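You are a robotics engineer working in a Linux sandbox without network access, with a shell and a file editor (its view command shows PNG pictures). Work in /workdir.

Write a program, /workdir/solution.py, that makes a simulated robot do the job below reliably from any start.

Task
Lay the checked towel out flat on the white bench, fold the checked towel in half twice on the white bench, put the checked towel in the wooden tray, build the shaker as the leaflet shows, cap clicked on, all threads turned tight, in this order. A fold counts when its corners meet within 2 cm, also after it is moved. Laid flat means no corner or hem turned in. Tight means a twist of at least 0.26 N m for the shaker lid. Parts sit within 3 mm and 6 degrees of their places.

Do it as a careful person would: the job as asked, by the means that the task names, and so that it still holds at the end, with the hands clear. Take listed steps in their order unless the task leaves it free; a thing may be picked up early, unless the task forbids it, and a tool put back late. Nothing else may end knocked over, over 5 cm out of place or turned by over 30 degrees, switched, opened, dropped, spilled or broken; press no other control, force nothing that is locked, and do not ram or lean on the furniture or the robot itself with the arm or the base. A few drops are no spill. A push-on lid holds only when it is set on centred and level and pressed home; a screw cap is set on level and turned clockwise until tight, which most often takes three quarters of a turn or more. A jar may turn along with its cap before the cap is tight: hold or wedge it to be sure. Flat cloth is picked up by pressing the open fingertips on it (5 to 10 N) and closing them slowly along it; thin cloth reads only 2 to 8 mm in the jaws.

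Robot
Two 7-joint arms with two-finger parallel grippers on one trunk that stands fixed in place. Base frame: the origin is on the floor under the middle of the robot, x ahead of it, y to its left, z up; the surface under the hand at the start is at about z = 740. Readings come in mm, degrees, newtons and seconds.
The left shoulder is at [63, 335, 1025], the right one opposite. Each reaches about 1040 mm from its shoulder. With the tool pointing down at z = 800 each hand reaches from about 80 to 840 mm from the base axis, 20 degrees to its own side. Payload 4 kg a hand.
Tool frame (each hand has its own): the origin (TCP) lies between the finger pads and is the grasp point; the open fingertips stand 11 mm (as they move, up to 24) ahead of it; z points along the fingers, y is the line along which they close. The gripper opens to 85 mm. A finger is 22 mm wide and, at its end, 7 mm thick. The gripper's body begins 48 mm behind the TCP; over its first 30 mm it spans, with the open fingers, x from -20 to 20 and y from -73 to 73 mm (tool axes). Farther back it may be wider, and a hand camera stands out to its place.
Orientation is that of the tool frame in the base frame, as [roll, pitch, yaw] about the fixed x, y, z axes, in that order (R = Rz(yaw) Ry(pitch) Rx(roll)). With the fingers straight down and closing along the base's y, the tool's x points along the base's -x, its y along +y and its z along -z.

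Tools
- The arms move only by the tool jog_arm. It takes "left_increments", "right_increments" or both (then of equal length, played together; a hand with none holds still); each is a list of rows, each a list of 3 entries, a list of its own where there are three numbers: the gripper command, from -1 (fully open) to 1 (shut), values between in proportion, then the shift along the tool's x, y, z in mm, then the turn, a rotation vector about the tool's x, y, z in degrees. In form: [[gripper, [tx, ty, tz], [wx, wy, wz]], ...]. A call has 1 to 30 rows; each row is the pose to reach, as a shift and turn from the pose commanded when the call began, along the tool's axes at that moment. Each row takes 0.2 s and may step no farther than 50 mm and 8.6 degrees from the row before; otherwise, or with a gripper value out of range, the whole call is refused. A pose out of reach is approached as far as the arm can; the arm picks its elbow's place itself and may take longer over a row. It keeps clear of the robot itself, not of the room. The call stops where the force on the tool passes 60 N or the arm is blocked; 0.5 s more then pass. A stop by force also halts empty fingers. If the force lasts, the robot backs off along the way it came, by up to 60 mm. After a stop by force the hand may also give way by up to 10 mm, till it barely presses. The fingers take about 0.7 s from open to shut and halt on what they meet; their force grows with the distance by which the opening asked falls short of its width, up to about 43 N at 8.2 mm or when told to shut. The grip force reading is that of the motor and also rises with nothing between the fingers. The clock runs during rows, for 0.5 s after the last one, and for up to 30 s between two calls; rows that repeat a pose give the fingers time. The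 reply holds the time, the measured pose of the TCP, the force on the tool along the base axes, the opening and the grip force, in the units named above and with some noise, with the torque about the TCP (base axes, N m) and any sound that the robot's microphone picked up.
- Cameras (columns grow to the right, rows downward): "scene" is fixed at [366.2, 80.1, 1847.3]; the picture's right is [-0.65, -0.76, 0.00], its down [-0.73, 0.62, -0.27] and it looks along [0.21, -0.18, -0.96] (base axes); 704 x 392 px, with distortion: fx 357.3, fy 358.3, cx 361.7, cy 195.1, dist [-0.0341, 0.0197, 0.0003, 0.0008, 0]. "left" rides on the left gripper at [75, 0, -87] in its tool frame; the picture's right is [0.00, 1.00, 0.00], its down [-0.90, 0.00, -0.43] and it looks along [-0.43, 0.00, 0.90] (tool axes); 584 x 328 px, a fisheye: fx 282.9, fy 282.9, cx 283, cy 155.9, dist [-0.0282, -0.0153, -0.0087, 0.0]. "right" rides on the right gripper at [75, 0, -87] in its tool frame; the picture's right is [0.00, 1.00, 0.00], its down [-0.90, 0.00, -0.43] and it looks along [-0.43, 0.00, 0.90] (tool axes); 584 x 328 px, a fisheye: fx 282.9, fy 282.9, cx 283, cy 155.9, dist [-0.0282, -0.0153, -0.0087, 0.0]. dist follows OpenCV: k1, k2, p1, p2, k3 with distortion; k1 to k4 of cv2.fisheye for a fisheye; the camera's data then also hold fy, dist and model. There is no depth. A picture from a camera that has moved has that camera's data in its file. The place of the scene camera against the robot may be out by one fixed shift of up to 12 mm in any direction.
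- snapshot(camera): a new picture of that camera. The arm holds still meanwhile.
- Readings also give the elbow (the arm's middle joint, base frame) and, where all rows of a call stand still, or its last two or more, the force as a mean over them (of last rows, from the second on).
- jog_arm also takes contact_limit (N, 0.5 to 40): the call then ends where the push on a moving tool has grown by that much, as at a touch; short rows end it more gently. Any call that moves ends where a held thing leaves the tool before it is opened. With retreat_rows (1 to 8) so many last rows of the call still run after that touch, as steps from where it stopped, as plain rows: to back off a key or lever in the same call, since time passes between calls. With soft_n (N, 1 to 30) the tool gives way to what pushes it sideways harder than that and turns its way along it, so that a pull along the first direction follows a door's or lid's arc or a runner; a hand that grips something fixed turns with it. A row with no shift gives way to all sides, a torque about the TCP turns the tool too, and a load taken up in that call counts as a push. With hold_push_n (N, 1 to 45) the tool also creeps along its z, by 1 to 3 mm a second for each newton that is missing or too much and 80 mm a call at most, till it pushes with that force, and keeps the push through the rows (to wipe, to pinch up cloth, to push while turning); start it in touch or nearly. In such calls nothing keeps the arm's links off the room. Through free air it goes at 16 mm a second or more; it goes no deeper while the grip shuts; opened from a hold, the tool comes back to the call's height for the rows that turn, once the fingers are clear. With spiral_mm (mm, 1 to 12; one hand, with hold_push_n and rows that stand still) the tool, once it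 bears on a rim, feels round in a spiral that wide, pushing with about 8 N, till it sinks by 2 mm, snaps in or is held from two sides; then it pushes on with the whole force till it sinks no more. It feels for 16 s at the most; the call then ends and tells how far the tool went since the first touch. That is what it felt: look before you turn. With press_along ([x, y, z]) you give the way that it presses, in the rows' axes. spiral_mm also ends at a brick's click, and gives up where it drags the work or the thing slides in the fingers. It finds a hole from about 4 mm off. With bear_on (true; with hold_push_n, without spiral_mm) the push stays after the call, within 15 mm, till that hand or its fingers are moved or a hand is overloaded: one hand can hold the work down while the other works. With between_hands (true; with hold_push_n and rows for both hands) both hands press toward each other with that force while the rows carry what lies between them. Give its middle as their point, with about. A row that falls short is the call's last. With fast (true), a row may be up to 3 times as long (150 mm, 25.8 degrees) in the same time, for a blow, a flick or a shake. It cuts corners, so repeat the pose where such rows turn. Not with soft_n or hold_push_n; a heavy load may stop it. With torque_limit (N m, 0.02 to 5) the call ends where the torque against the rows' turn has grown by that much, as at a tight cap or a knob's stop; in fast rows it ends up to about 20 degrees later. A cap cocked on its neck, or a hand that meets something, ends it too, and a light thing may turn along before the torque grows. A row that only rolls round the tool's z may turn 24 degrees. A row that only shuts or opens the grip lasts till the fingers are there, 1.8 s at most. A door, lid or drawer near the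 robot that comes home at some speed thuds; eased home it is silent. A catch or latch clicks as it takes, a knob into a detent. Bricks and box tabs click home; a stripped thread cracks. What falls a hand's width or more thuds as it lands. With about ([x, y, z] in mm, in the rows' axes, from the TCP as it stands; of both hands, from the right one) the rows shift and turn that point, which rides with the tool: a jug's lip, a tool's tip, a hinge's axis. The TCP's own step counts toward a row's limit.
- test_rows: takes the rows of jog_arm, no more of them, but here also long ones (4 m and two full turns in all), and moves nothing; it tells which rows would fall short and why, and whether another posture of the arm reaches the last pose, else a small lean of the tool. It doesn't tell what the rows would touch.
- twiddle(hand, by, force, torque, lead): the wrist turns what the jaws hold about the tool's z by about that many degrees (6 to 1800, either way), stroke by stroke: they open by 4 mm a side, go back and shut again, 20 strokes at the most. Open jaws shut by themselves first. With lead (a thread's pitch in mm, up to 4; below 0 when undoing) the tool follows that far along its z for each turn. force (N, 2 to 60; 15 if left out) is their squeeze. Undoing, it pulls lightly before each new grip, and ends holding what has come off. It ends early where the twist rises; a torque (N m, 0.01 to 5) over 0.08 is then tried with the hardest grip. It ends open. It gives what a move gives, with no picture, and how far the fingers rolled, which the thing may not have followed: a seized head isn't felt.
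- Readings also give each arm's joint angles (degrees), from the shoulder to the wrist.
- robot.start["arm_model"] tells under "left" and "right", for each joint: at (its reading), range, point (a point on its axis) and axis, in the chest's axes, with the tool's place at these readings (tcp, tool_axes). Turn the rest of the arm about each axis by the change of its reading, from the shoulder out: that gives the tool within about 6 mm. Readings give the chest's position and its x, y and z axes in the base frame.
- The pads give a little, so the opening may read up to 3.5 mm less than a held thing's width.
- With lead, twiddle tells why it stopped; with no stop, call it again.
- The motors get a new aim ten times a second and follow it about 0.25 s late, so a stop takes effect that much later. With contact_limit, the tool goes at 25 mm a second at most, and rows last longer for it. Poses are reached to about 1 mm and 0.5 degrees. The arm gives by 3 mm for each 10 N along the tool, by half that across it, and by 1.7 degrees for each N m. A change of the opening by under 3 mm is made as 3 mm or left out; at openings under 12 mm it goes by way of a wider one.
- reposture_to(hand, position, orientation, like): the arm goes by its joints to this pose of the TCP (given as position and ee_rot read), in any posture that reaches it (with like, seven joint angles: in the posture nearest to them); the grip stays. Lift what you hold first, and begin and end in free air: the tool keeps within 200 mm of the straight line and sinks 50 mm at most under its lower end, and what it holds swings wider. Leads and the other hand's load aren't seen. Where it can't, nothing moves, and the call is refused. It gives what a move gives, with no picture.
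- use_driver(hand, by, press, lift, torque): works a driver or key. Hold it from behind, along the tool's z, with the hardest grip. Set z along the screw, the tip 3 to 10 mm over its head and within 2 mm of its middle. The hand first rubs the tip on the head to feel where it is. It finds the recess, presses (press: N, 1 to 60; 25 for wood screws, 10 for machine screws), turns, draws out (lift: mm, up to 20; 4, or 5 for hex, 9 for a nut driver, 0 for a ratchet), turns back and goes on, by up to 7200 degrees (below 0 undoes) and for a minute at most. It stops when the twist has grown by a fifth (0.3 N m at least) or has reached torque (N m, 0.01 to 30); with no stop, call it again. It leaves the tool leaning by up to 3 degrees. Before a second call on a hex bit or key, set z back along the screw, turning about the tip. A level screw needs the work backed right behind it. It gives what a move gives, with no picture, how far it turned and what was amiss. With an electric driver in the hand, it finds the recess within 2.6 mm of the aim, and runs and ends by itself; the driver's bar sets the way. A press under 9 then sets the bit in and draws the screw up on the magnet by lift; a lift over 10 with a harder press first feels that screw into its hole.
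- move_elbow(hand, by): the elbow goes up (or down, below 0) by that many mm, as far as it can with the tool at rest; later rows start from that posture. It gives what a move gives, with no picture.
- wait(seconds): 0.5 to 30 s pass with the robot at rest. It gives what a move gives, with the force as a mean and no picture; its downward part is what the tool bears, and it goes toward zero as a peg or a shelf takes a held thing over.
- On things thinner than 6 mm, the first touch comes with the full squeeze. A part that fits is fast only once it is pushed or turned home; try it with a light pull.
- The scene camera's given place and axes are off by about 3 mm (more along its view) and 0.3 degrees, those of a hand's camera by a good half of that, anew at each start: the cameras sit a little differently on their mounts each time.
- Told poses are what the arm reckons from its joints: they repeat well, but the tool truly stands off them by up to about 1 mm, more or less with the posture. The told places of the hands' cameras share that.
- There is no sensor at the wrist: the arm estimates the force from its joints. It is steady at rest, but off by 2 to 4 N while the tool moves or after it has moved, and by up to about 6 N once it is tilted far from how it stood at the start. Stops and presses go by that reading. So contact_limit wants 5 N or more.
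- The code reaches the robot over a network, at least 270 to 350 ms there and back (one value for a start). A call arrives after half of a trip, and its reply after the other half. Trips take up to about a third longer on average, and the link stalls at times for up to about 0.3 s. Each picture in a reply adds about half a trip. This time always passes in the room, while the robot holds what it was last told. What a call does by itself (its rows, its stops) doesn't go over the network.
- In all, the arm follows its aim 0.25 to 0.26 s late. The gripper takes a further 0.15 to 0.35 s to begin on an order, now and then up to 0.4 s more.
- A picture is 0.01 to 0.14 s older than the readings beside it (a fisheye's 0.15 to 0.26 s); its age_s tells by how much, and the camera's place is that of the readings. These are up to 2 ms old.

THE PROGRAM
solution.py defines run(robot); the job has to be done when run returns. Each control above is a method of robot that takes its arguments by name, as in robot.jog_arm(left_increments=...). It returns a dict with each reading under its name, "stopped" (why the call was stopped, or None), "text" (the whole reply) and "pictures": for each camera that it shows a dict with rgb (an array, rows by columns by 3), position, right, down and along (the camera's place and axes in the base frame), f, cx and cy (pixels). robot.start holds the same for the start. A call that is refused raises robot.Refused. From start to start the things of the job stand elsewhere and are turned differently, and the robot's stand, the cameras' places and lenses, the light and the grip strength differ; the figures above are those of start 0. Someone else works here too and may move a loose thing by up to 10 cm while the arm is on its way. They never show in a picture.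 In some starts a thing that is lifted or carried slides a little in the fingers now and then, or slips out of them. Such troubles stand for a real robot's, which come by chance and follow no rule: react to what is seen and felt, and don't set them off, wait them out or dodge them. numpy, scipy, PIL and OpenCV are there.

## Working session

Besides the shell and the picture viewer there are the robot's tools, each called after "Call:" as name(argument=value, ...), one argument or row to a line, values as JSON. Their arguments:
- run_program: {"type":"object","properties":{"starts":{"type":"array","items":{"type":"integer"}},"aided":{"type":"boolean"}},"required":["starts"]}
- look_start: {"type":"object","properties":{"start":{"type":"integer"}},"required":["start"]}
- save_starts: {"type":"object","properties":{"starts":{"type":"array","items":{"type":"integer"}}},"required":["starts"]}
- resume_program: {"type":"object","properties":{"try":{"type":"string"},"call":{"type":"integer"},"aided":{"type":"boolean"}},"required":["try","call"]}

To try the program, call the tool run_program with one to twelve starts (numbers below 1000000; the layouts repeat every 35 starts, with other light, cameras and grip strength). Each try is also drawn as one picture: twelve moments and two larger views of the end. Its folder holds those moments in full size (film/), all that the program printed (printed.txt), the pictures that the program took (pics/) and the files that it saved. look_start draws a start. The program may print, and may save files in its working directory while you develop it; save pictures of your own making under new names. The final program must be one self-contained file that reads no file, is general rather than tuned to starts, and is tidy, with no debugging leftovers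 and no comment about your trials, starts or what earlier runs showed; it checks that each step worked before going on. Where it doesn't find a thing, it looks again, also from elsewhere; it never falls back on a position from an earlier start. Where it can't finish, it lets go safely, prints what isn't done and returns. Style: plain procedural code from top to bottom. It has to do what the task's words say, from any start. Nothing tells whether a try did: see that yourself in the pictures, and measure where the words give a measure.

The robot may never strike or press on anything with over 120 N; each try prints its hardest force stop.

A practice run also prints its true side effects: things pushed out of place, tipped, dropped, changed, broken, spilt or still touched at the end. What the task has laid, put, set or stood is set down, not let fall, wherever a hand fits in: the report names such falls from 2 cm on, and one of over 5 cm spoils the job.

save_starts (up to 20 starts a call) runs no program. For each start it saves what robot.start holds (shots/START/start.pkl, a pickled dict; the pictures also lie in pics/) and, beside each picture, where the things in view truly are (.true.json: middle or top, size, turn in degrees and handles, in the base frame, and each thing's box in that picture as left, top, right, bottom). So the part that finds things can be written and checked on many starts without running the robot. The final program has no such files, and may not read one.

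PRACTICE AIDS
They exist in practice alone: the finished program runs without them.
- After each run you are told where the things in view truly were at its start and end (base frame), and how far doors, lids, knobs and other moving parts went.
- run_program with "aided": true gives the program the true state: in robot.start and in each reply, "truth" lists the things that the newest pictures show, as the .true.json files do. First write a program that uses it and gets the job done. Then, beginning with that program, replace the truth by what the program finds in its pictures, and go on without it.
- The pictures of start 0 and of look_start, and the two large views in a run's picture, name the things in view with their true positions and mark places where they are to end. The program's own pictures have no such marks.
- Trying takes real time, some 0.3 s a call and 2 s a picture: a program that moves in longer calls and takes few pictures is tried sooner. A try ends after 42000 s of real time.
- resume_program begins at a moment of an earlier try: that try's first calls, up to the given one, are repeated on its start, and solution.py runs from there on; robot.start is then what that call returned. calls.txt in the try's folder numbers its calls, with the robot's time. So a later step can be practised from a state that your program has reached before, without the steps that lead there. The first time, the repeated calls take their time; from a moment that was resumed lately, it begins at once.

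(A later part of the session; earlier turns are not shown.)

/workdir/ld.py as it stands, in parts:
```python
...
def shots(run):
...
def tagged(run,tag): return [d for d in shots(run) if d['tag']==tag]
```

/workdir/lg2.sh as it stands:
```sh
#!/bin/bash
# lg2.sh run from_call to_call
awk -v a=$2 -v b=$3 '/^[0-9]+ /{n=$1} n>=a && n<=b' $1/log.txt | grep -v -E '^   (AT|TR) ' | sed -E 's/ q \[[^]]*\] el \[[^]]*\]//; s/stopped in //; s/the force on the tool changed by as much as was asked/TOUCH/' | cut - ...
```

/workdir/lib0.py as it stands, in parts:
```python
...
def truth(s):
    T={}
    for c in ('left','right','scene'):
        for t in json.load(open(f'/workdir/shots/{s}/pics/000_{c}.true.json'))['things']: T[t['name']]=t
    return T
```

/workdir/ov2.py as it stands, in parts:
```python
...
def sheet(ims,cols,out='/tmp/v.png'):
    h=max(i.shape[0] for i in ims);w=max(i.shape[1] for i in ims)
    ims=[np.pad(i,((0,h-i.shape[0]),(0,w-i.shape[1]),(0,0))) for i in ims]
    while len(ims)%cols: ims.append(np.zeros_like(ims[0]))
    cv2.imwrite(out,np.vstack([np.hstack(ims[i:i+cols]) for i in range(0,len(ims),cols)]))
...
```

View /tmp/v.png

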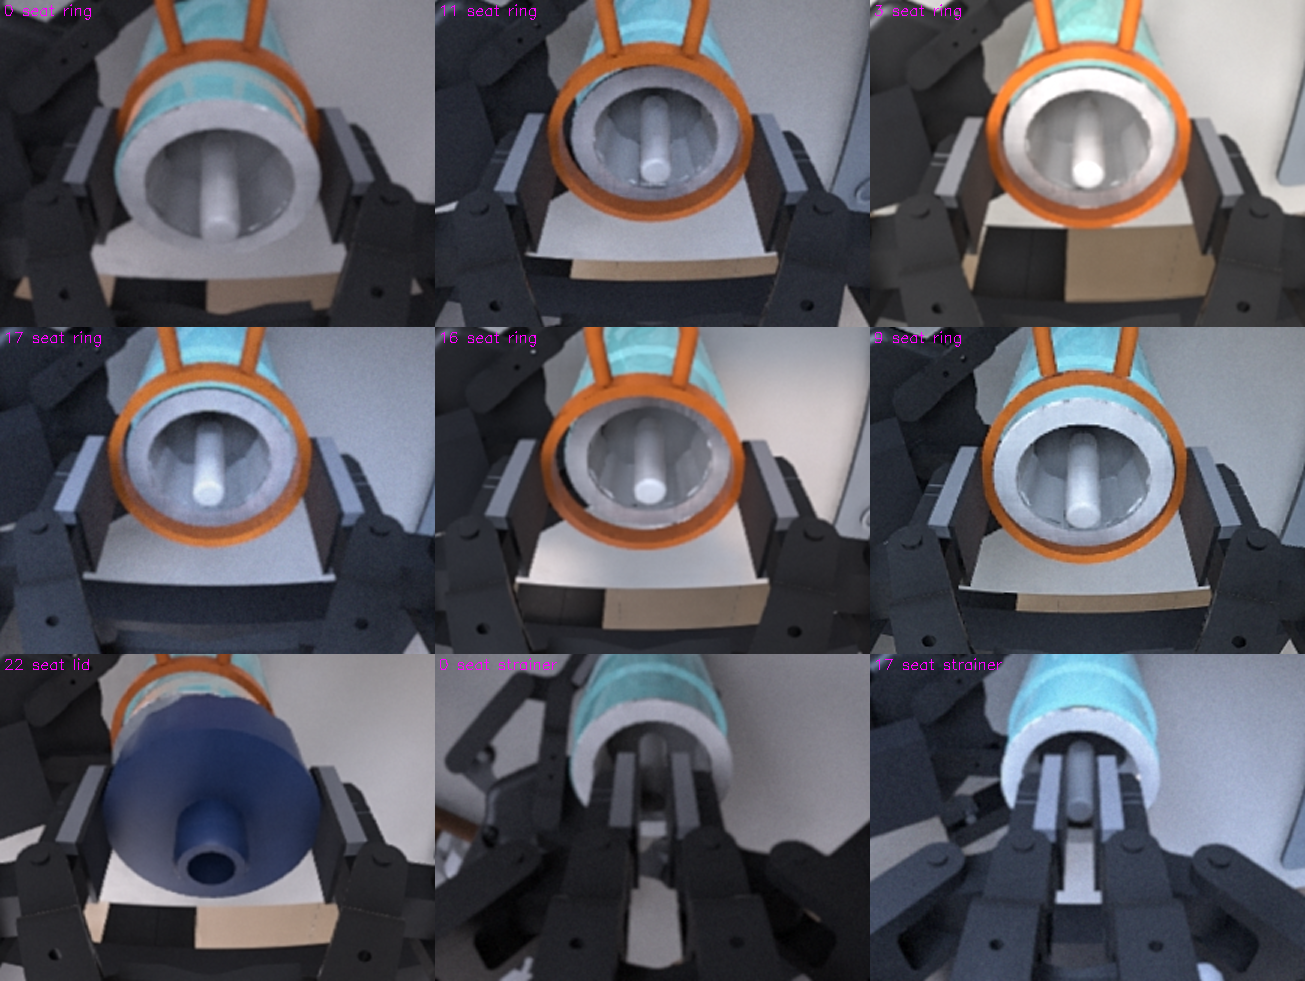

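```bash
cd /workdir && python3 - <<'E'
from ov2 import *
ims=[]
d=tagged('runs/030_start12','close ball')[-1];ims.append(cv2.imread(d['f']));print(d['at'])
d=tagged('runs/030_start30','close ball')[0];ims.append(cv2.imread(d['f']));print(d['at'])
for d in shots('runs/030_start30'):
    if 'ball' in d['at']: print(d['n'],d['tag'],d['at']['ball'][0],end='; ')
d=tagged('runs/030_start3','close ring')[-1];ims.append(cv2.imread(d['f']))
d=tagged('runs/030_start30','survey')[0];ims.append(cv2.imread(d['f']))
sheet(ims,2)
print(truth(12)['grey draining board'])
E
n=$(grep -m1 -B3 "touch ball" runs/030_start12/log.txt | head -1 | cut -d' ' -f1); ./lg2.sh runs/030_start12 $((n-1)) $((n+3)) | grep -v TW;  ./lg2.sh runs/030_start30 12 28 | grep -v -E 'TW|seen'
```

```text
{'bottle': (array([580., -98., 815.]), 0.0, -129.0, [740.0, 890.0]), 'ball': (array([ 426., -368.,  767.]), 16.0, 107.0, [742.0, 792.0]), 'strainer': (array([ 508., -322.,  767.]), 0.0, -87.0, [748.0, 787.0]), 'ring': (array([ 558., -411.,  752.]), 0.0, 131.0, [748.0, 756.0]), 'lid': (array([ 413., -445.,  767.]), 0.0, -90.0, [748.0, 786.0]), 'cap': (array([ 346., -375.,  750.]), 0.0, 140.0, [740.0, 760.0])}
{'bottle': (array([ 499., -418.,  823.]), 0.0, -95.0, [748.0, 898.0]), 'ball': (array([ 321., -233.,  759.]), 0.0, -136.0, [740.0, 778.0]), 'strainer': (array([ 584., -320.,  759.]), 0.0, -178.0, [740.0, 779.0]), 'ring': (array([ 415., -433.,  752.]), 0.0, -176.0, [748.0, 756.0]), 'lid': (array([ 312., -402.,  767.]), 0.0, -90.0, [748.0, 786.0]), 'cap': (array([ 394., -337.,  758.]), 0.0, 34.0, [748.0, 768.0])}
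3  [ 321. -233.  759.]; 6 start [ 321. -233.  759.]; 7 start [ 321. -233.  759.]; 9 start [ 321. -233.  759.]; 10 start [ 321. -233.  759.]; 14 survey [ 321. -233.  759.]; 17 survey [ 321. -233.  759.]; 20 close ball [ 321. -233.  759.]; 32 close ball [-474. -325.   19.]; 33 close ball [-474. -325.   19.]; 44 l1 [-474. -325.   19.]; 45 l1 [-474. -325.   19.]; 55 l1 [-474. -325.   19.]; 56 l1 [-474. -325.   19.]; 70 l1 [-474. -325.   19.]; 71 l1 [-474. -325.   19.]; 82 l1 [-474. -325.   19.]; 83 l1 [-474. -325.   19.]; 101 trouble [-474. -325.   19.]; 102  [-474. -325.   19.]; 113  [-474. -325.   19.]; 123 survey [-474. -325.   19.]; 126 survey [-474. -325.   19.]; 128 close bottle [-474. -325.   19.]; 137 close bottle [-474. -325.   19.]; 144 close ball [-474. -325.   19.]; 148 survey [-474. -325.   19.]; 151 survey [-474. -325.   19.]; 154 close ball [-474. -325.   19.]; 158 survey [-474. -325.   19.]; 161 survey [-474. -325.   19.]; 164 close ball [-474. -325.   19.]; 168 survey [-474. -325.   19.]; 171 survey [-474. -325.   19.]; 174 close ball [-474. -325.   19.]; 178 survey [-474. -325.   19.]; 181 survey [-474. -325.   19.]; 184 close ball [-474. -325.   19.]; 188 survey [-474. -325.   19.]; 191 survey [-474. -325.   19.]; 194 close ball [-474. -325.   19.]; {'name': 'grey draining board', 'centre': [519.0, -363.0, 746.0], 'size': [160.0, 270.0, 13.0], 'yaw': -87.0, 'tilt': 0, 'foot_top_z': [740.0, 753.0], 'box': [412, 157, 520, 276]}
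74 snap right 85.1 close ball
    >> close ball [ 430.9 -369.3] 2.0
75 t 161.7 r [431.1, -369.6, 939.9] [180, 0, 30] F [-0.5, 0.2, -0.5] gap 85.1 0.0 grasp/swing 
76 t 163.1 r [430.8, -368.0, 816.4] [-180, 0, 30] F [-0.3, 1.3, 0.1] gap 60.4 0.0 fit/grasp 
77 t 167.9 r [431.3, -368.5, 771.6] [-180, 0, 30] F [-0.6, -1.7, 2.7] gap 60.4 0.2 grasp/sink row 20 (right hand): TOUCH; the commanded pose now lies on the row's line, a
    >> touch ball 30 True 753.1
78 t 169.6 r [430.3, -369.2, 930.7] [180, 0, 30] F [0.3, 0.4, 0.1] gap 60.4 0.1 fit/grasp 
12 t 24.9 r [391.2, -319.2, 1010.1] [-180, 0, 0] F [1.0, -0.3, -0.4] gap 85.3 0.1 fly/swing 
13 t 25.9 r [391.2, -319.3, 1010.1] [-180, 0, 0] F [0.9, -0.2, -0.5] gap 85.3 0.1 survey/fly 
14 snap right 85.3 survey
15 t 28.5 r [521.8, -359.2, 1010.3] [-180, -20, 0] F [0.2, 0.2, 0.8] gap 85.3 0.1 fly/swing 
16 t 29.5 r [521.4, -359.4, 1009.9] [180, -20, 0] F [0.0, 0.2, 0.3] gap 85.3 0.1 survey/fly 
17 snap right 85.3 survey
    >> clear ball [ 275.41948956 -325.50172342]
18 t 34.6 r [323.3, -233.6, 970.3] [180, 0, 0] F [0.6, -1.3, -1.5] gap 85.3 0.1 fly/swing 
19 t 35.6 r [325.2, -233.9, 929.9] [180, 0, 0] F [1.6, -0.8, -0.6] gap 85.3 0.0 locate/fly 
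20 snap right 85.3 close ball
    >> close ball [ 323.8 -232.8] 2.0
21 t 37.6 r [324.6, -232.4, 816.3] [179, 3, 0] F [-0.1, -0.1, -1.1] gap 60.5 0.1 make_room/grasp 
22 t 43.3 r [324.6, -232.6, 759.9] [179, 3, 0] F [-0.5, -1.0, 0.3] gap 60.5 0.1 grasp/sink row 25 (right hand): TOUCH; the commanded pose now lies on the row's line, as f
    >> touch ball 0 True 741.4
23 t 44.5 r [323.6, -232.1, 768.8] [179, 3, 0] F [-0.2, -1.2, -1.2] gap 60.5 0.1 make_room/grasp 
24 t 46.6 r [324.4, -232.6, 768.7] [179, 3, 0] F [0.5, -1.8, -0.2] gap 37.4 25.7 grasp/jaws 
    >> got ball 37.4
25 t 49.2 r [276.2, -325.2, 787.0] [179, 3, 0] F [0.9, -1.3, -0.6] gap 37.4 25.7 set_down/bring 
26 t 51.3 r [275.2, -325.2, 776.5] [179, 3, 0] F [0.6, 0.4, 0.7] gap 37.4 25.6 set_down/sink row 7 (right hand): TOUCH; the commanded pose now lies on the row's line, as 
27 t 52.9 r [276.3, -325.5, 776.5] [179, 3, 0] F [0.0, -1.0, -0.2] gap 60.1 0.1 set_down/jaws 
    !! heard: thud
28 t 55.0 r [275.8, -324.9, 929.7] [179, 3, 0] F [1.3, -1.3, -0.9] gap 60.1 0.0 set_down/rise 
    !! heard: thud
```

View /tmp/v.png

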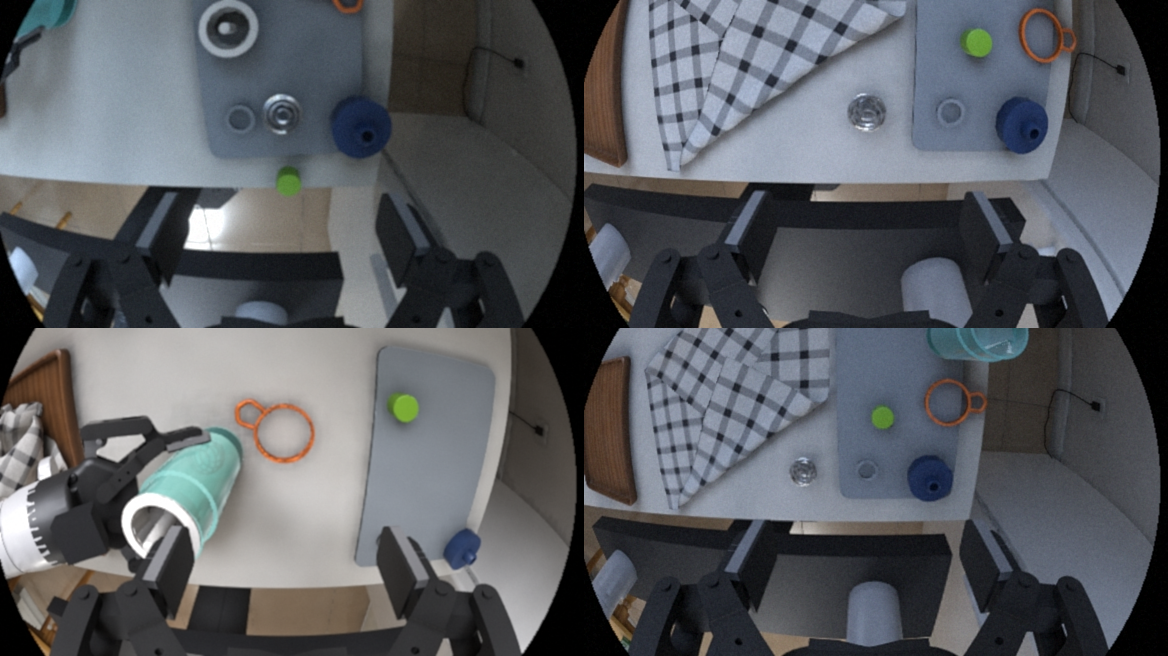

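```bash
cd /workdir; wc -l src/*.py; cat src/a_motion.py
```

```text
  229 src/a_motion.py
  349 src/b_eyes.py
  460 src/c_towel.py
  459 src/d_shaker.py
    4 src/variants.py
   96 src/z_dev.py
 1597 total
"""Lays the towel flat, folds it twice, puts it in the tray and builds the shaker. Units: mm, degrees, newtons."""
import math
import re

import cv2
import numpy as np
from scipy.optimize import least_squares, minimize
from scipy.spatial.transform import Rotation

TOP = 740.0
UP = np.array([0.0, 0.0, 1.0])
HANDS = ("left", "right")
SHOULDER = {"left": np.array([63.0, 335.0, 1025.0]), "right": np.array([63.0, -335.0, 1025.0])}
UPRIGHT = (0, 0, 0)

now = {}    # the robot, its last reply, what it has heard, and the opening last asked of each hand
aim = {}    # the yaw and tilt with which each hand carries the cloth
scene = {}  # what the cameras have found


class Trouble(Exception):
    """A step has not worked."""


# ---------------------------------------------------------------- geometry

def unit(v):
    return np.array(v, float) / np.linalg.norm(v)


def heading(angle):
    return np.array([math.cos(math.radians(angle)), math.sin(math.radians(angle)), 0.0])


def bearing(v):
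    return math.degrees(math.atan2(v[1], v[0]))


def left_of(v):
    return np.array([-v[1], v[0]])


def turn(vector):
    return Rotation.from_rotvec(np.asarray(vector, float), degrees=True).as_matrix()


def turn_vector(r):
    return Rotation.from_matrix(r).as_rotvec(degrees=True)


def down(yaw):
    """Fingers straight down, with the hand's camera on the side that yaw points to."""
    return turn(UP * yaw) @ np.diag([1.0, -1.0, -1.0])


def yaw_across(direction, near):
    """The yaw nearest to near at which the fingers close along this direction."""
    return (bearing(direction) - near) % 180 - 90 + near


def tip_reach(opening):
    """How far the fingertips stand ahead of the TCP."""
    return math.sqrt(57 ** 2 - (opening / 2 - 5.5) ** 2) - 33


def wrist_span(hand, p, r):
    return np.linalg.norm(p - 309.5 * r[:, 2] - SHOULDER[hand])


def lean(hand, p, yaw, tilt=UPRIGHT):
    """Fingers down and tilted as asked, leant further where the wrist would be too far from the shoulder or too near."""
    axis, r, angle = heading(bearing(p - SHOULDER[hand]) - 90), turn(tilt) @ down(yaw), 0.0
    while wrist_span(hand, p, turn(axis * angle) @ r) > 720 and angle < 75:
        angle += 0.5
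    while wrist_span(hand, p, turn(axis * angle) @ r) < 310 and angle > -45:
        angle -= 0.5
    return turn(axis * angle) @ r


def by_tips(hand, tips, yaw, tilt=UPRIGHT, opening=0):
    """The pose that has the point between the fingertips at tips."""
    r = lean(hand, tips + 24 * UP, yaw, tilt)
    return tips - tip_reach(opening) * r[:, 2], r, opening


def by_finger(point, r, opening, side):
    """The pose that has the tip of one finger at this point; the other lies to this side along the tool's y."""
    return point - r[:, 2] * tip_reach(opening) + side * r[:, 1] * opening / 2, r, opening


def rolled(hand, tips, roll):
    """Fingers closing sideways and pointing to the left by roll."""
    for pitch in np.arange(0, 30.5, 0.5):
        tilt = turn([roll, 0, 0]) @ turn([0, pitch, 0])
        r = tilt @ down(0)
        if wrist_span(hand, tips - 24 * r[:, 2], r) >= 312:
            break
    return lean(hand, tips + 24 * UP, 0, turn_vector(tilt))


def line(p0, r0, p, r, opening, step=45, count=1):
    """The poses along a straight way, in at least count rows."""
    w = turn_vector(r @ r0.T)
    count = max(count, math.ceil(np.linalg.norm(p - p0) / step), math.ceil(np.linalg.norm(w) / 7.5))
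    return [(p0 + (p - p0) * k / count, turn(w * k / count) @ r0, opening) for k in range(1, count + 1)]


def tool_pose(hand, angles):
    model = now["robot"].start["arm_model"][hand]
    r, p = np.eye(3), np.array(now["robot"].start["chest position"], float)
    for axis, point, at, angle in zip(model["axis"], model["point"], model["at"], angles):
        step = turn(unit(axis) * (angle - at))
        p, r = p + r @ (point - step @ point), r @ step
    return r @ model["tcp"] + p, r @ np.array(model["tool_axes"]).T


def upright_posture(hand, p, r):
    """Joint angles for this pose with the elbow up."""
    model = now["robot"].start["arm_model"][hand]
    limits = np.array(model["range"])

    def miss(angles):
        position, orientation = tool_pose(hand, angles)
        return np.r_[position - p, 5 * turn_vector(orientation @ r.T), 0.05 * angles[2]]
    best = None
    for roll in (0, 110, -110):
        first = [bearing(p - SHOULDER[hand]) * model["axis"][0][2], 25, 0, 85, 0, 70, roll]
        fit = least_squares(miss, first, bounds=(limits[:, 0] + 3, limits[:, 1] - 3), max_nfev=40)
        if best is None or fit.cost < best.cost - 0.1:
            best = fit
        if best.cost < 0.05:
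            break
    return best.x


# ---------------------------------------------------------------- readings and motion

def pos(hand):
    return np.array(now["reply"][hand + "_position"], float)


def rot(hand):
    return Rotation.from_euler("xyz", now["reply"][hand + "_ee_rot"], degrees=True).as_matrix()


def tip(hand, opening=0):
    return pos(hand) + tip_reach(opening) * rot(hand)[:, 2]


def gap(hand):
    return now["reply"][hand + "_finger_gap"]


def here(hand, opening, shift=(0, 0, 0)):
    return pos(hand) + shift, rot(hand), opening


def call(control, **arguments):
    """Runs one of the robot's controls, and gives the reason why it stopped, or an empty text."""
    now["reply"] = reply = getattr(now["robot"], control)(**arguments)
    log_reply(control, arguments, reply)  #dev
    now["heard"] += "".join(re.findall(r"heard:.*", reply["text"]))
    stopped = reply["stopped"] or ""
    if "blocked" in stopped or "passed its limit" in stopped:
        raise Trouble("an arm met something on its way")
    return stopped


def rows_to(hand, path):
    p0, r0 = pos(hand), rot(hand)
    return [[float(np.clip(1 - opening / 42.5, -1, 1)), (r0.T @ (p - p0)).tolist(), turn_vector(r0.T @ r).tolist()]
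            for p, r, opening in path]


def play(paths, **options):
    """Takes one hand or both through lists of (position, orientation, opening). Gives the reason for a stop."""
    fine = {hand: [here(hand, 0)] for hand in paths}
    for poses in zip(*paths.values()):
        count = max(len(line(*fine[hand][-1][:2], *pose, 48)) for hand, pose in zip(paths, poses))
        for hand, pose in zip(paths, poses):
            fine[hand] += line(*fine[hand][-1][:2], *pose, 48, count)
    stopped = call("jog_arm", **{hand + "_increments": rows_to(hand, path[1:31]) for hand, path in fine.items()}, **options)
    now.update({hand: path[:31][-1][2] for hand, path in fine.items()})
    done = int(re.search(r"row (\d+)|$", stopped)[1] or 30)
    still_held = "left the tool" in stopped and all(gap(hand) > 0.4 for hand in paths)
    rest = {hand: path[done + 1:] for hand, path in fine.items() if path[done + 1:]}
    if stopped and not still_held:
        return stopped
    return play(rest, **options) if rest else ""


def move(hand, p, r=None, opening=None, step=45, **options):
    r, opening = rot(hand) if r is None else r, now[hand] if opening is None else opening
    return play({hand: line(pos(hand), rot(hand), np.array(p, float), r, opening, step)}, **options)


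def glide(goals):
    """Straight ways for one hand or both, ending together."""
    play({hand: [goal] for hand, goal in goals.items()})


def swing(hand, p, r):
    """Goes to a pose by the joints, and ends with the elbow up."""
    p = np.array(p, float)
    try:
        call("reposture_to", hand=hand, position=p.tolist(), like=upright_posture(hand, p, r).tolist(),
             orientation=Rotation.from_matrix(r).as_euler("xyz", degrees=True).tolist())
    except now["robot"].Refused:
        log("    >> REFUSED swing", hand, p.round())  #dev
        move(hand, p, r)


def jaws(hand, opening):
    play({hand: [here(hand, opening)]})


def sink(hand, z, limit=6):
    """Goes gently down to this height. Tells whether it touched something on the way."""
    return "changed by" in move(hand, np.r_[pos(hand)[:2], z], step=2.5, contact_limit=limit)


def bear(paths, newtons, **options):
    """Presses with this force over and above what the hands read in free air."""
    idle = np.mean([now["reply"][hand + "_force"][2] for hand in paths])
    return play(paths, hold_push_n=float(np.clip(newtons + idle, max(4, newtons - 3), min(45, newtons + 8))), **options)


def downward(hand):
    return (-rot(hand)[2]).tolist()
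```

```bash
cd /workdir; cat src/b_eyes.py
```

```text
# ---------------------------------------------------------------- pictures

PITCH = 39.0  # of the towel's checks


def bent(pic, angle):
    """Distance from the picture's centre, in focal lengths, of a ray at this angle to the camera's axis."""
    k = pic["dist"]
    return angle * (1 + k[0] * angle ** 2 + k[1] * angle ** 4 + k[2] * angle ** 6 + k[3] * angle ** 8)


def project(pic, points):
    d = np.asarray(points, float) - pic["position"]
    x, y, z = d @ np.array(pic["right"]), d @ np.array(pic["down"]), d @ np.array(pic["along"])
    r = np.hypot(x, y) + 1e-9
    scale = bent(pic, np.minimum(np.arctan2(r, z), 1.3)) / r
    return np.stack([pic["cx"] + pic["f"] * scale * x, pic["cy"] + pic["fy"] * scale * y], -1)


def prepared(pic, opening):
    """A hand camera's picture with the bench scaled to white, and with the pixels that the fingers leave free."""
    rgb = pic["rgb"].astype(np.float32)
    middle = rgb[:190, 70:-70].reshape(-1, 3)
    low, high = np.percentile(middle.min(1), (55, 92))
    white = np.median(middle[(middle.min(1) >= low) & (middle.min(1) <= high)], 0)
    y, x = np.indices(rgb.shape[:2])
    x, y = (x - pic["cx"]) / pic["f"], (y - pic["cy"]) / pic["fy"]
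    angles = np.linspace(0, 1.3, 100)
    angle = np.interp(np.hypot(x, y), bent(pic, angles), angles)
    z = np.hypot(x, y) / np.tan(angle + 1e-9) + 1e-9
    back = np.maximum(0.90 * y + 0.43 * z, 1e-6)
    ahead = 64 * (0.90 * z - 0.43 * y) / back - 87
    aside = abs(x) / back
    finger = (86 * aside > opening / 2 - 4) & ((64 * aside < opening / 2 + 14) | (ahead < -14))
    hidden = (ahead < -38) | (ahead < tip_reach(opening) + 3) & finger
    return dict(pic, rgb=rgb / white, free=~hidden & (angle < 0.98))


def snap(hand):
    reply = now["robot"].snapshot(camera=hand)
    log_snap(hand, reply)  #dev
    return prepared(reply["pictures"][hand], gap(hand))


def sample(pic, points, image=None):
    """The picture's values at a grid of points; nan where it does not show them."""
    uv = project(pic, points).astype(np.float32)
    image = (pic["rgb"] if image is None else image).astype(np.float32)
    image[~pic["free"]] = math.nan
    return cv2.remap(image, uv[..., 0], uv[..., 1], cv2.INTER_LINEAR, borderValue=(math.nan,) * 3)


def grid(centre, half, z, step):
    a = np.arange(-half, half + step / 2, step)
    x, y = np.meshgrid(centre[0] + a, centre[1] + a, indexing="ij")
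    return np.stack([x, y, np.full_like(x, z)], -1)


def disc(mm, step=2.0):
    n = int(mm / step) | 1
    return cv2.getStructuringElement(cv2.MORPH_ELLIPSE, (n, n))


def ramp(v, low, high):
    return np.clip((v - low) / (high - low), 0, 1).astype(np.float32)


def hue(pic, name):
    """How much each pixel has the colour of a thing, from 0 to 1."""
    rgb = cv2.GaussianBlur(pic["rgb"], (0, 0), 0.7)
    r, g, b = np.moveaxis(rgb / (rgb.sum(-1, keepdims=True) + 0.15), -1, 0)
    if name == "cap":
        return ramp(g - b, 0.06, 0.2) * ramp(g - r, 0.0, 0.04)
    if name == "ring":
        return cv2.morphologyEx(ramp(r - b, 0.08, 0.3) * ramp(r - g, 0.04, 0.14), cv2.MORPH_TOPHAT, disc(44))
    if name == "lid":
        return ramp(b - r, 0.08, 0.2) * ramp(b - g, 0.04, 0.1)
    if name == "bottle":
        return ramp(np.minimum(g, b) - r, 0.02, 0.06) * ramp(g - b, -0.07, -0.04)
    if name == "tray":
        return ramp(r - b, 0.08, 0.16) * ramp(g - b, 0.0, 0.03)
    plain = 1 - ramp(np.ptp(rgb, axis=-1) / (rgb.mean(-1) + 0.1), 0.25, 0.45)
    if name == "strainer":
        return np.log(rgb.mean(-1) + 0.1) * plain
    grey = np.log(rgb.mean(-1) + 0.1)
    return np.minimum(abs(grey - cv2.medianBlur(grey, 5)) + abs(grey - cv2.GaussianBlur(grey, (0, 0), 2)) / 2, 0.15) * cv2.erode(plain, disc(14)) / 0.15


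def band(inner, outer, step, reach):
    r = np.linalg.norm(grid((0, 0), reach, 0, step), axis=-1)
    k = ramp(r, inner - step / 2, inner + step / 2) ** (inner > 0) * (1 - ramp(r, outer - step / 2, outer + step / 2))
    return k / k.sum()


LOOKS = {"ball": (19, (9, 18), (23, 28), 0.2), "strainer": (22, (20, 25), (8, 17), 0.45), "ring": (6, (26, 30), (14, 23), 0.3),
         "lid": (14, (0, 29), (33, 39), 0.5), "cap": (10, (0, 13), (16, 21), 0.5)}


def spot(pic, name, centre, half, foot=TOP + 4, allowed=None):
    """The best match of a small part in a picture: its place and how clear it is (1 is the least that counts)."""
    height, inside, outside, least = LOOKS[name]
    points = grid(centre, half + 42, foot + height, 1.5)
    like = sample(pic, points, hue(pic, name))
    seen = np.isfinite(like).astype(np.float32)
    plus, minus = band(*inside, 1.5, 42), band(*outside, 1.5, 42)
    mean = lambda image, kernel: cv2.filter2D(image, -1, kernel, borderType=cv2.BORDER_CONSTANT)
    like = np.nan_to_num(like)
    score = mean(like, plus) / (mean(seen, plus) + 1e-6) - mean(like, minus) / (mean(seen, minus) + 1e-6)
    good = (mean(seen, plus) > 0.9) & (mean(seen, minus) > 0.7) & (np.linalg.norm(points[..., :2] - centre[:2], axis=-1) < half)
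    if allowed:
        good &= allowed(points)
    score = np.where(good, score, 0)
    i, j = np.unravel_index(score.argmax(), score.shape)
    near = np.linalg.norm(points - points[i, j], axis=-1) < 7
    weight = np.maximum(score[near] - 0.85 * score[i, j], 0) + 1e-9
    return weight @ points[near][:, :2] / weight.sum(), score[i, j] / least


def loop_heading(pic, centre, z):
    """The direction in which the ring's loop stands out."""
    turns = np.arange(0, 360, 5)
    like = sample(pic, np.array([[np.r_[centre, z] + r * heading(a) for r in range(36, 56, 2)] for a in turns]), hue(pic, "ring"))
    return bearing(np.nansum(like, 1) @ np.array([heading(a) for a in turns]))


def bottle_axis(tilt, az):
    return heading(az) * math.sin(math.radians(tilt)) + UP * math.cos(math.radians(tilt))


def bottle_middle(x, y, tilt):
    return np.array([x, y, TOP + 2 + 75 * math.cos(math.radians(tilt)) + 29 * math.sin(math.radians(tilt))])


def bottle_misfit(views, x, y, tilt, az):
    """How badly the outline of a bottle in this pose matches the teal in the pictures: -1 is a perfect match."""
    axis, side = bottle_axis(tilt, az), heading(az + 90)
    angles = np.linspace(0, 2 * math.pi, 24, endpoint=False)[:, None]
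    circle = np.cos(angles) * side + np.sin(angles) * np.cross(axis, side)
    shell = bottle_middle(x, y, tilt) + np.vstack([r * circle + along * axis for along, r in ((-75, 29), (50, 29), (75, 26.5))])
    gain = total = 0
    for pic, like in views:
        outline = np.zeros(like.shape, np.uint8)
        cv2.fillConvexPoly(outline, cv2.convexHull(np.int32(project(pic, shell) * 16)), 255, cv2.LINE_AA, 4)
        outline = outline * pic["free"] / np.float32(255)
        gain += np.sum(outline * (2 * like - 1))
        total += like.sum()
    return -gain / max(total, 1)


def bottle_pose(pics, centre, half, allowed):
    """Fits a cylinder to the teal: its middle, its tilt and the heading of its mouth."""
    points = grid(centre, half, TOP + 30, 3.0)
    views, blobs = [], []
    for pic in pics:
        like = hue(pic, "bottle") * pic["free"]
        blob = cv2.morphologyEx(np.uint8(like > 0.5), cv2.MORPH_CLOSE, disc(30))
        count, labels = cv2.connectedComponents(cv2.morphologyEx(blob, cv2.MORPH_OPEN, disc(30)))
        found = [(sample(pic, points, labels == k) > 0.5) & allowed(points) for k in range(1, count)]
        if found and max(map(np.sum, found)) > 150:
            k = np.argmax(list(map(np.sum, found)))
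            contours = cv2.findContours(np.uint8(labels == k + 1), cv2.RETR_EXTERNAL, cv2.CHAIN_APPROX_SIMPLE)[0]
            body = cv2.drawContours(np.zeros_like(blob), contours, -1, 1, -1)
            views.append((pic, np.maximum(like * cv2.dilate(body, disc(14)), cv2.erode(body, disc(10)))))
            blobs.append((pic["position"][:2], points[found[k]][:, :2]))
    if not views:
        return None
    eye, blob = max(blobs, key=lambda b: len(b[1]))
    c = blob.mean(0)
    az = bearing(np.linalg.svd(blob - c, full_matrices=False)[2][0])

    def fit(pose, start, steps):
        f = minimize(lambda v: bottle_misfit(views, *pose(v)), start, method="Nelder-Mead",
                     options=dict(initial_simplex=np.vstack([start, start + np.diag(steps)]), xatol=0.3, fatol=1e-3, maxfev=170))
        return f.fun, pose(f.x)
    fits = [fit(lambda v: (*v, 0, 0), c + (eye - c) * 0.2, (12, 12))]
    if fits[0][0] > -0.88:
        fits += [fit(lambda v: (*v[:2], np.clip(v[2], 50, 90), v[3]), np.r_[c, 80, a], (15, 15, -20, 12)) for a in (az, az + 180)]
    misfit, (x, y, tilt, az) = min(fits)
    middle = bottle_middle(x, y, tilt)
    if tilt > 78:
        ends = np.array([[middle + 20 * UP + heading(az) * way * k for k in range(52, 66)] for way in (1, -1)])
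        shade = np.nanmean([np.nanmean(sample(pic, ends), (1, 2)) for pic, _ in views], 0)
        tilt, az = 90, az + 180 * (shade[0] < shade[1])
    return (middle, tilt, (az + 180) % 360 - 180) if misfit < -0.5 else None




def dark_checks(pic, z):
    """Where the dark squares of the towel's pattern lie."""
    points = grid(np.array(pic["position"]) + 60 * np.array(pic["along"]), 330, z, 2.0)
    grey = sample(pic, points).mean(-1)
    seen = np.isfinite(grey)
    grey = cv2.GaussianBlur(np.where(seen, grey, 0.9), (0, 0), 1.3)
    lows = (grey <= cv2.erode(grey, np.ones((9, 9)))) & (cv2.erode(np.uint8(seen), np.ones((7, 7))) > 0)
    lows[:12] = lows[-12:] = lows[:, :12] = lows[:, -12:] = False
    angles = np.arange(24) * math.pi / 12
    found = []
    for i, j in np.argwhere(lows):
        ring = grey[np.round(i + 8 * np.cos(angles)).astype(int), np.round(j + 8 * np.sin(angles)).astype(int)]
        if grey[i, j] < 0.52 * np.median(ring) and np.percentile(ring, 20) > 1.45 * grey[i, j]:
            weight = np.maximum(0.6 * grey[i, j] + 0.4 * np.percentile(ring, 20) - grey[i - 4:i + 5, j - 4:j + 5], 0)
            found.append(np.tensordot(weight, points[i - 4:i + 5, j - 4:j + 5, :2]) / weight.sum())
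    return found


def lattice(pics, z):
    """The largest patch of dark squares in rows and columns: {(row, column): place}, rows counted from the far one, columns from the right."""
    dots = []
    for pic in pics:
        for p in dark_checks(pic, z):
            twin = [k for k, q in enumerate(dots) if np.linalg.norm(p - q) < 14]
            if twin:
                dots[twin[0]] = (dots[twin[0]] + p) / 2
            else:
                dots.append(p)
    dots = np.array(dots).reshape(-1, 2)
    best, tried = {}, set()
    for seed in range(len(dots)):
        d = dots - dots[seed]
        d = d[abs(np.linalg.norm(d, axis=1) - PITCH) < 5]
        if seed in tried or len(d) != 4:
            continue
        axes = np.array([d[d[:, 0].argmax()], d[d[:, 1].argmax()]])
        if abs(np.linalg.det(axes)) < 0.85 * PITCH ** 2 or axes[0, 0] < 0.85 * PITCH:
            continue
        cells, used, todo = {(0, 0): dots[seed]}, {seed}, [(0, 0)]
        for i, j in todo:
            for step in ((1, 0), (-1, 0), (0, 1), (0, -1)):
                cell = (i + step[0], j + step[1])
                miss = np.linalg.norm(dots - cells[i, j] - step @ axes, axis=1)
                k = miss.argmin()
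                if cell not in cells and k not in used and miss[k] < 11:
                    cells[cell] = dots[k]
                    used.add(k)
                    todo.append(cell)
        tried |= used
        best = max(best, cells, key=len)
    if len(best) < 12:
        return {}
    index = np.array(list(best))
    right = max(range(index[:, 1].min(), index[:, 1].max()), key=lambda j: ((index[:, 1] >= j) & (index[:, 1] < j + 8)).sum() + 2 * (index[:, 1] == j).sum())
    far = max((i for i in index[:, 0] if (index[:, 0] == i).sum() >= 5), default=index[:, 0].max())
    return {(far - i, j - right): p for (i, j), p in best.items() if i <= far and 0 <= j - right < 8}


def check_at(cells, row, column):
    """The place of a square, reckoned from the nearest ones seen, and the towel's two directions there."""
    index, places = np.array(list(cells), float), np.array(list(cells.values()))
    away = abs(index - [row, column]) @ [1, 1.5]
    weight = 1 / (1 + away[:, None] ** 2 / 9)
    axes = np.linalg.lstsq(np.c_[index, np.ones(len(index))] * weight, places * weight, rcond=None)[0][:2]
    k = away.argmin()
    return places[k] + ([row, column] - index[k]) @ axes, -unit(axes[0]), unit(axes[1])


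def towel_outline(pics, centre, half):
    """Points of the bench that the towel covers."""
    points = grid(centre, half, TOP + 3, 2.0)
    dots = np.array([p for pic in pics for p in dark_checks(pic, TOP + 3)]).reshape(-1, 2)
    apart = np.linalg.norm(dots[:, None] - dots, axis=-1)
    dots = dots[(abs(apart - PITCH) < 6).sum(1) >= 2]
    cover = np.zeros(points.shape[:2], np.uint8)
    for i, j in np.int32((dots - points[0, 0, :2]) / 2):
        cv2.circle(cover, (j, i), 15, 1, -1)
    count, labels, stats, _ = cv2.connectedComponentsWithStats(cover)
    if count < 2 or stats[1:, 4].max() < 5000:
        return None
    return points[labels == 1 + stats[1:, 4].argmax()][:, :2]


def line_strength(pics, origin, angle, xs, ys):
    """For lines across the bench at these distances from origin: the share of each that shows an edge."""
    x, y = np.meshgrid(xs, ys, indexing="ij")
    points = np.r_[origin, TOP] + x[..., None] * heading(angle) + y[..., None] * heading(angle + 90)
    shares = []
    for pic in pics:
        shade = cv2.GaussianBlur(np.log(sample(pic, points) + 0.1), (3, 5), 0)
        step = abs(np.gradient(shade, axis=0)).max(-1) / (xs[1] - xs[0])
        seen = np.isfinite(step)
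        shares.append((np.where(seen, np.tanh(step / 0.03), 0).sum(1), seen.sum(1)))
    return sum(s[0] for s in shares) / np.maximum(sum(s[1] for s in shares), len(ys) / 2)


def front_edge(pics, y, near, far):
    """The x of the bench's front edge, between near and far: the last clear edge that runs right across."""
    found = []
    for pic in pics:
        xs = np.arange(near, far, 1.0)
        share = line_strength([pic], (0, y), 0, xs, np.arange(-130, 131, 3.0))
        if share.max() > 0.6:
            k = np.flatnonzero(share > 0.85 * share.max())[-1]
            weight = np.maximum(share - 0.7 * share.max(), 0) * (abs(xs - xs[k]) < 9)
            found.append(weight @ xs / weight.sum())
    return np.mean(found) if found and np.ptp(found) < 12 else None


def leaflet_foot(pics, y, near, far):
    """The first long edge behind the work: a function that gives its x at any y."""
    xs = np.arange(near, far, 2.0)
    turns = np.arange(-24, 25, 1.5)
    share = np.array([line_strength(pics, (0, y) + heading(0)[:2] * near, a, xs - near, np.arange(-150, 151, 5.0)) for a in turns])
    if share.max() < 0.55:
        return lambda at: far + 0 * at
    best = share.max(1).argmax()
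    x = xs[np.flatnonzero(share[best] > 0.5 * share.max())[0]]
    a = math.radians(turns[best])
    return lambda at: near + (x - near) / math.cos(a) - math.tan(a) * (at - y)


def tray_pose(pics, centre, edge):
    """The middle of the tray and the heading of its long side."""
    points = grid(centre, 360, TOP + 20, 4.0)
    likes = np.array([sample(pic, points, hue(pic, "tray")) for pic in pics])
    seen = np.isfinite(likes) & (points[..., 0] > edge + 15)
    like = np.where(seen, 2 * likes - 1, 0).sum(0) / np.maximum(seen.sum(0), 1)
    plate = grid((0, 0), 200, 0, 4.0)
    best = (0,)
    for angle in np.arange(-45, 45, 1.5):
        out = np.maximum(abs(plate @ heading(angle)) - 145, abs(plate @ heading(angle + 90)) - 110)
        kernel = np.clip(-out / 2, -1, 1) * (out < 16) * np.where(out < -16, 0.3, 1)
        score = cv2.filter2D(np.float32(like), -1, np.float32(kernel / abs(kernel).sum()), borderType=cv2.BORDER_CONSTANT)
        i, j = np.unravel_index(score.argmax(), score.shape)
        best = max(best, (score[i, j], angle, i, j))
    return (points[best[2:]][:2], best[1]) if best[0] > 0.3 else None


def hem_reach(pics, cells, row, way):
    """How far the stripes run on beyond the outer row of squares, column by column."""
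    reach = []
    for column in range(8):
        p, u, w = check_at(cells, row, column)
        points = np.array([[np.r_[p + way * u * k + w * s, TOP + 3] for s in range(-16, 17, 2)] for k in range(10, 46, 2)])
        pic = max(pics, key=lambda q: (np.isfinite(sample(q, points)).sum(), -np.linalg.norm(q["position"][:2] - p)))
        grey = sample(pic, points).mean(-1)
        sides = grey[:, -3:].mean(1) if column < 7 else grey[:, :3].mean(1)
        stripe = grey[:, 5:12].min(1) < 0.8 * np.minimum(sides, grey[:, :3].mean(1))
        reach.append(8 + 2 * np.argmin(np.r_[stripe, False]))
    return np.array(reach)


def end_check(pic, guess, along, across):
    """The square near guess that lies farthest along and across."""
    dots = [p for p in dark_checks(pic, TOP + 4) if np.linalg.norm(p - guess) < 125]
    paired = [p for p in dots if np.linalg.norm(p - guess) < 75
              and any(abs(np.linalg.norm(p - q) - PITCH) < 6 and (p - q) @ along > 30 for q in dots)]
    return max(paired, key=lambda p: p @ (along + across), default=None)
```

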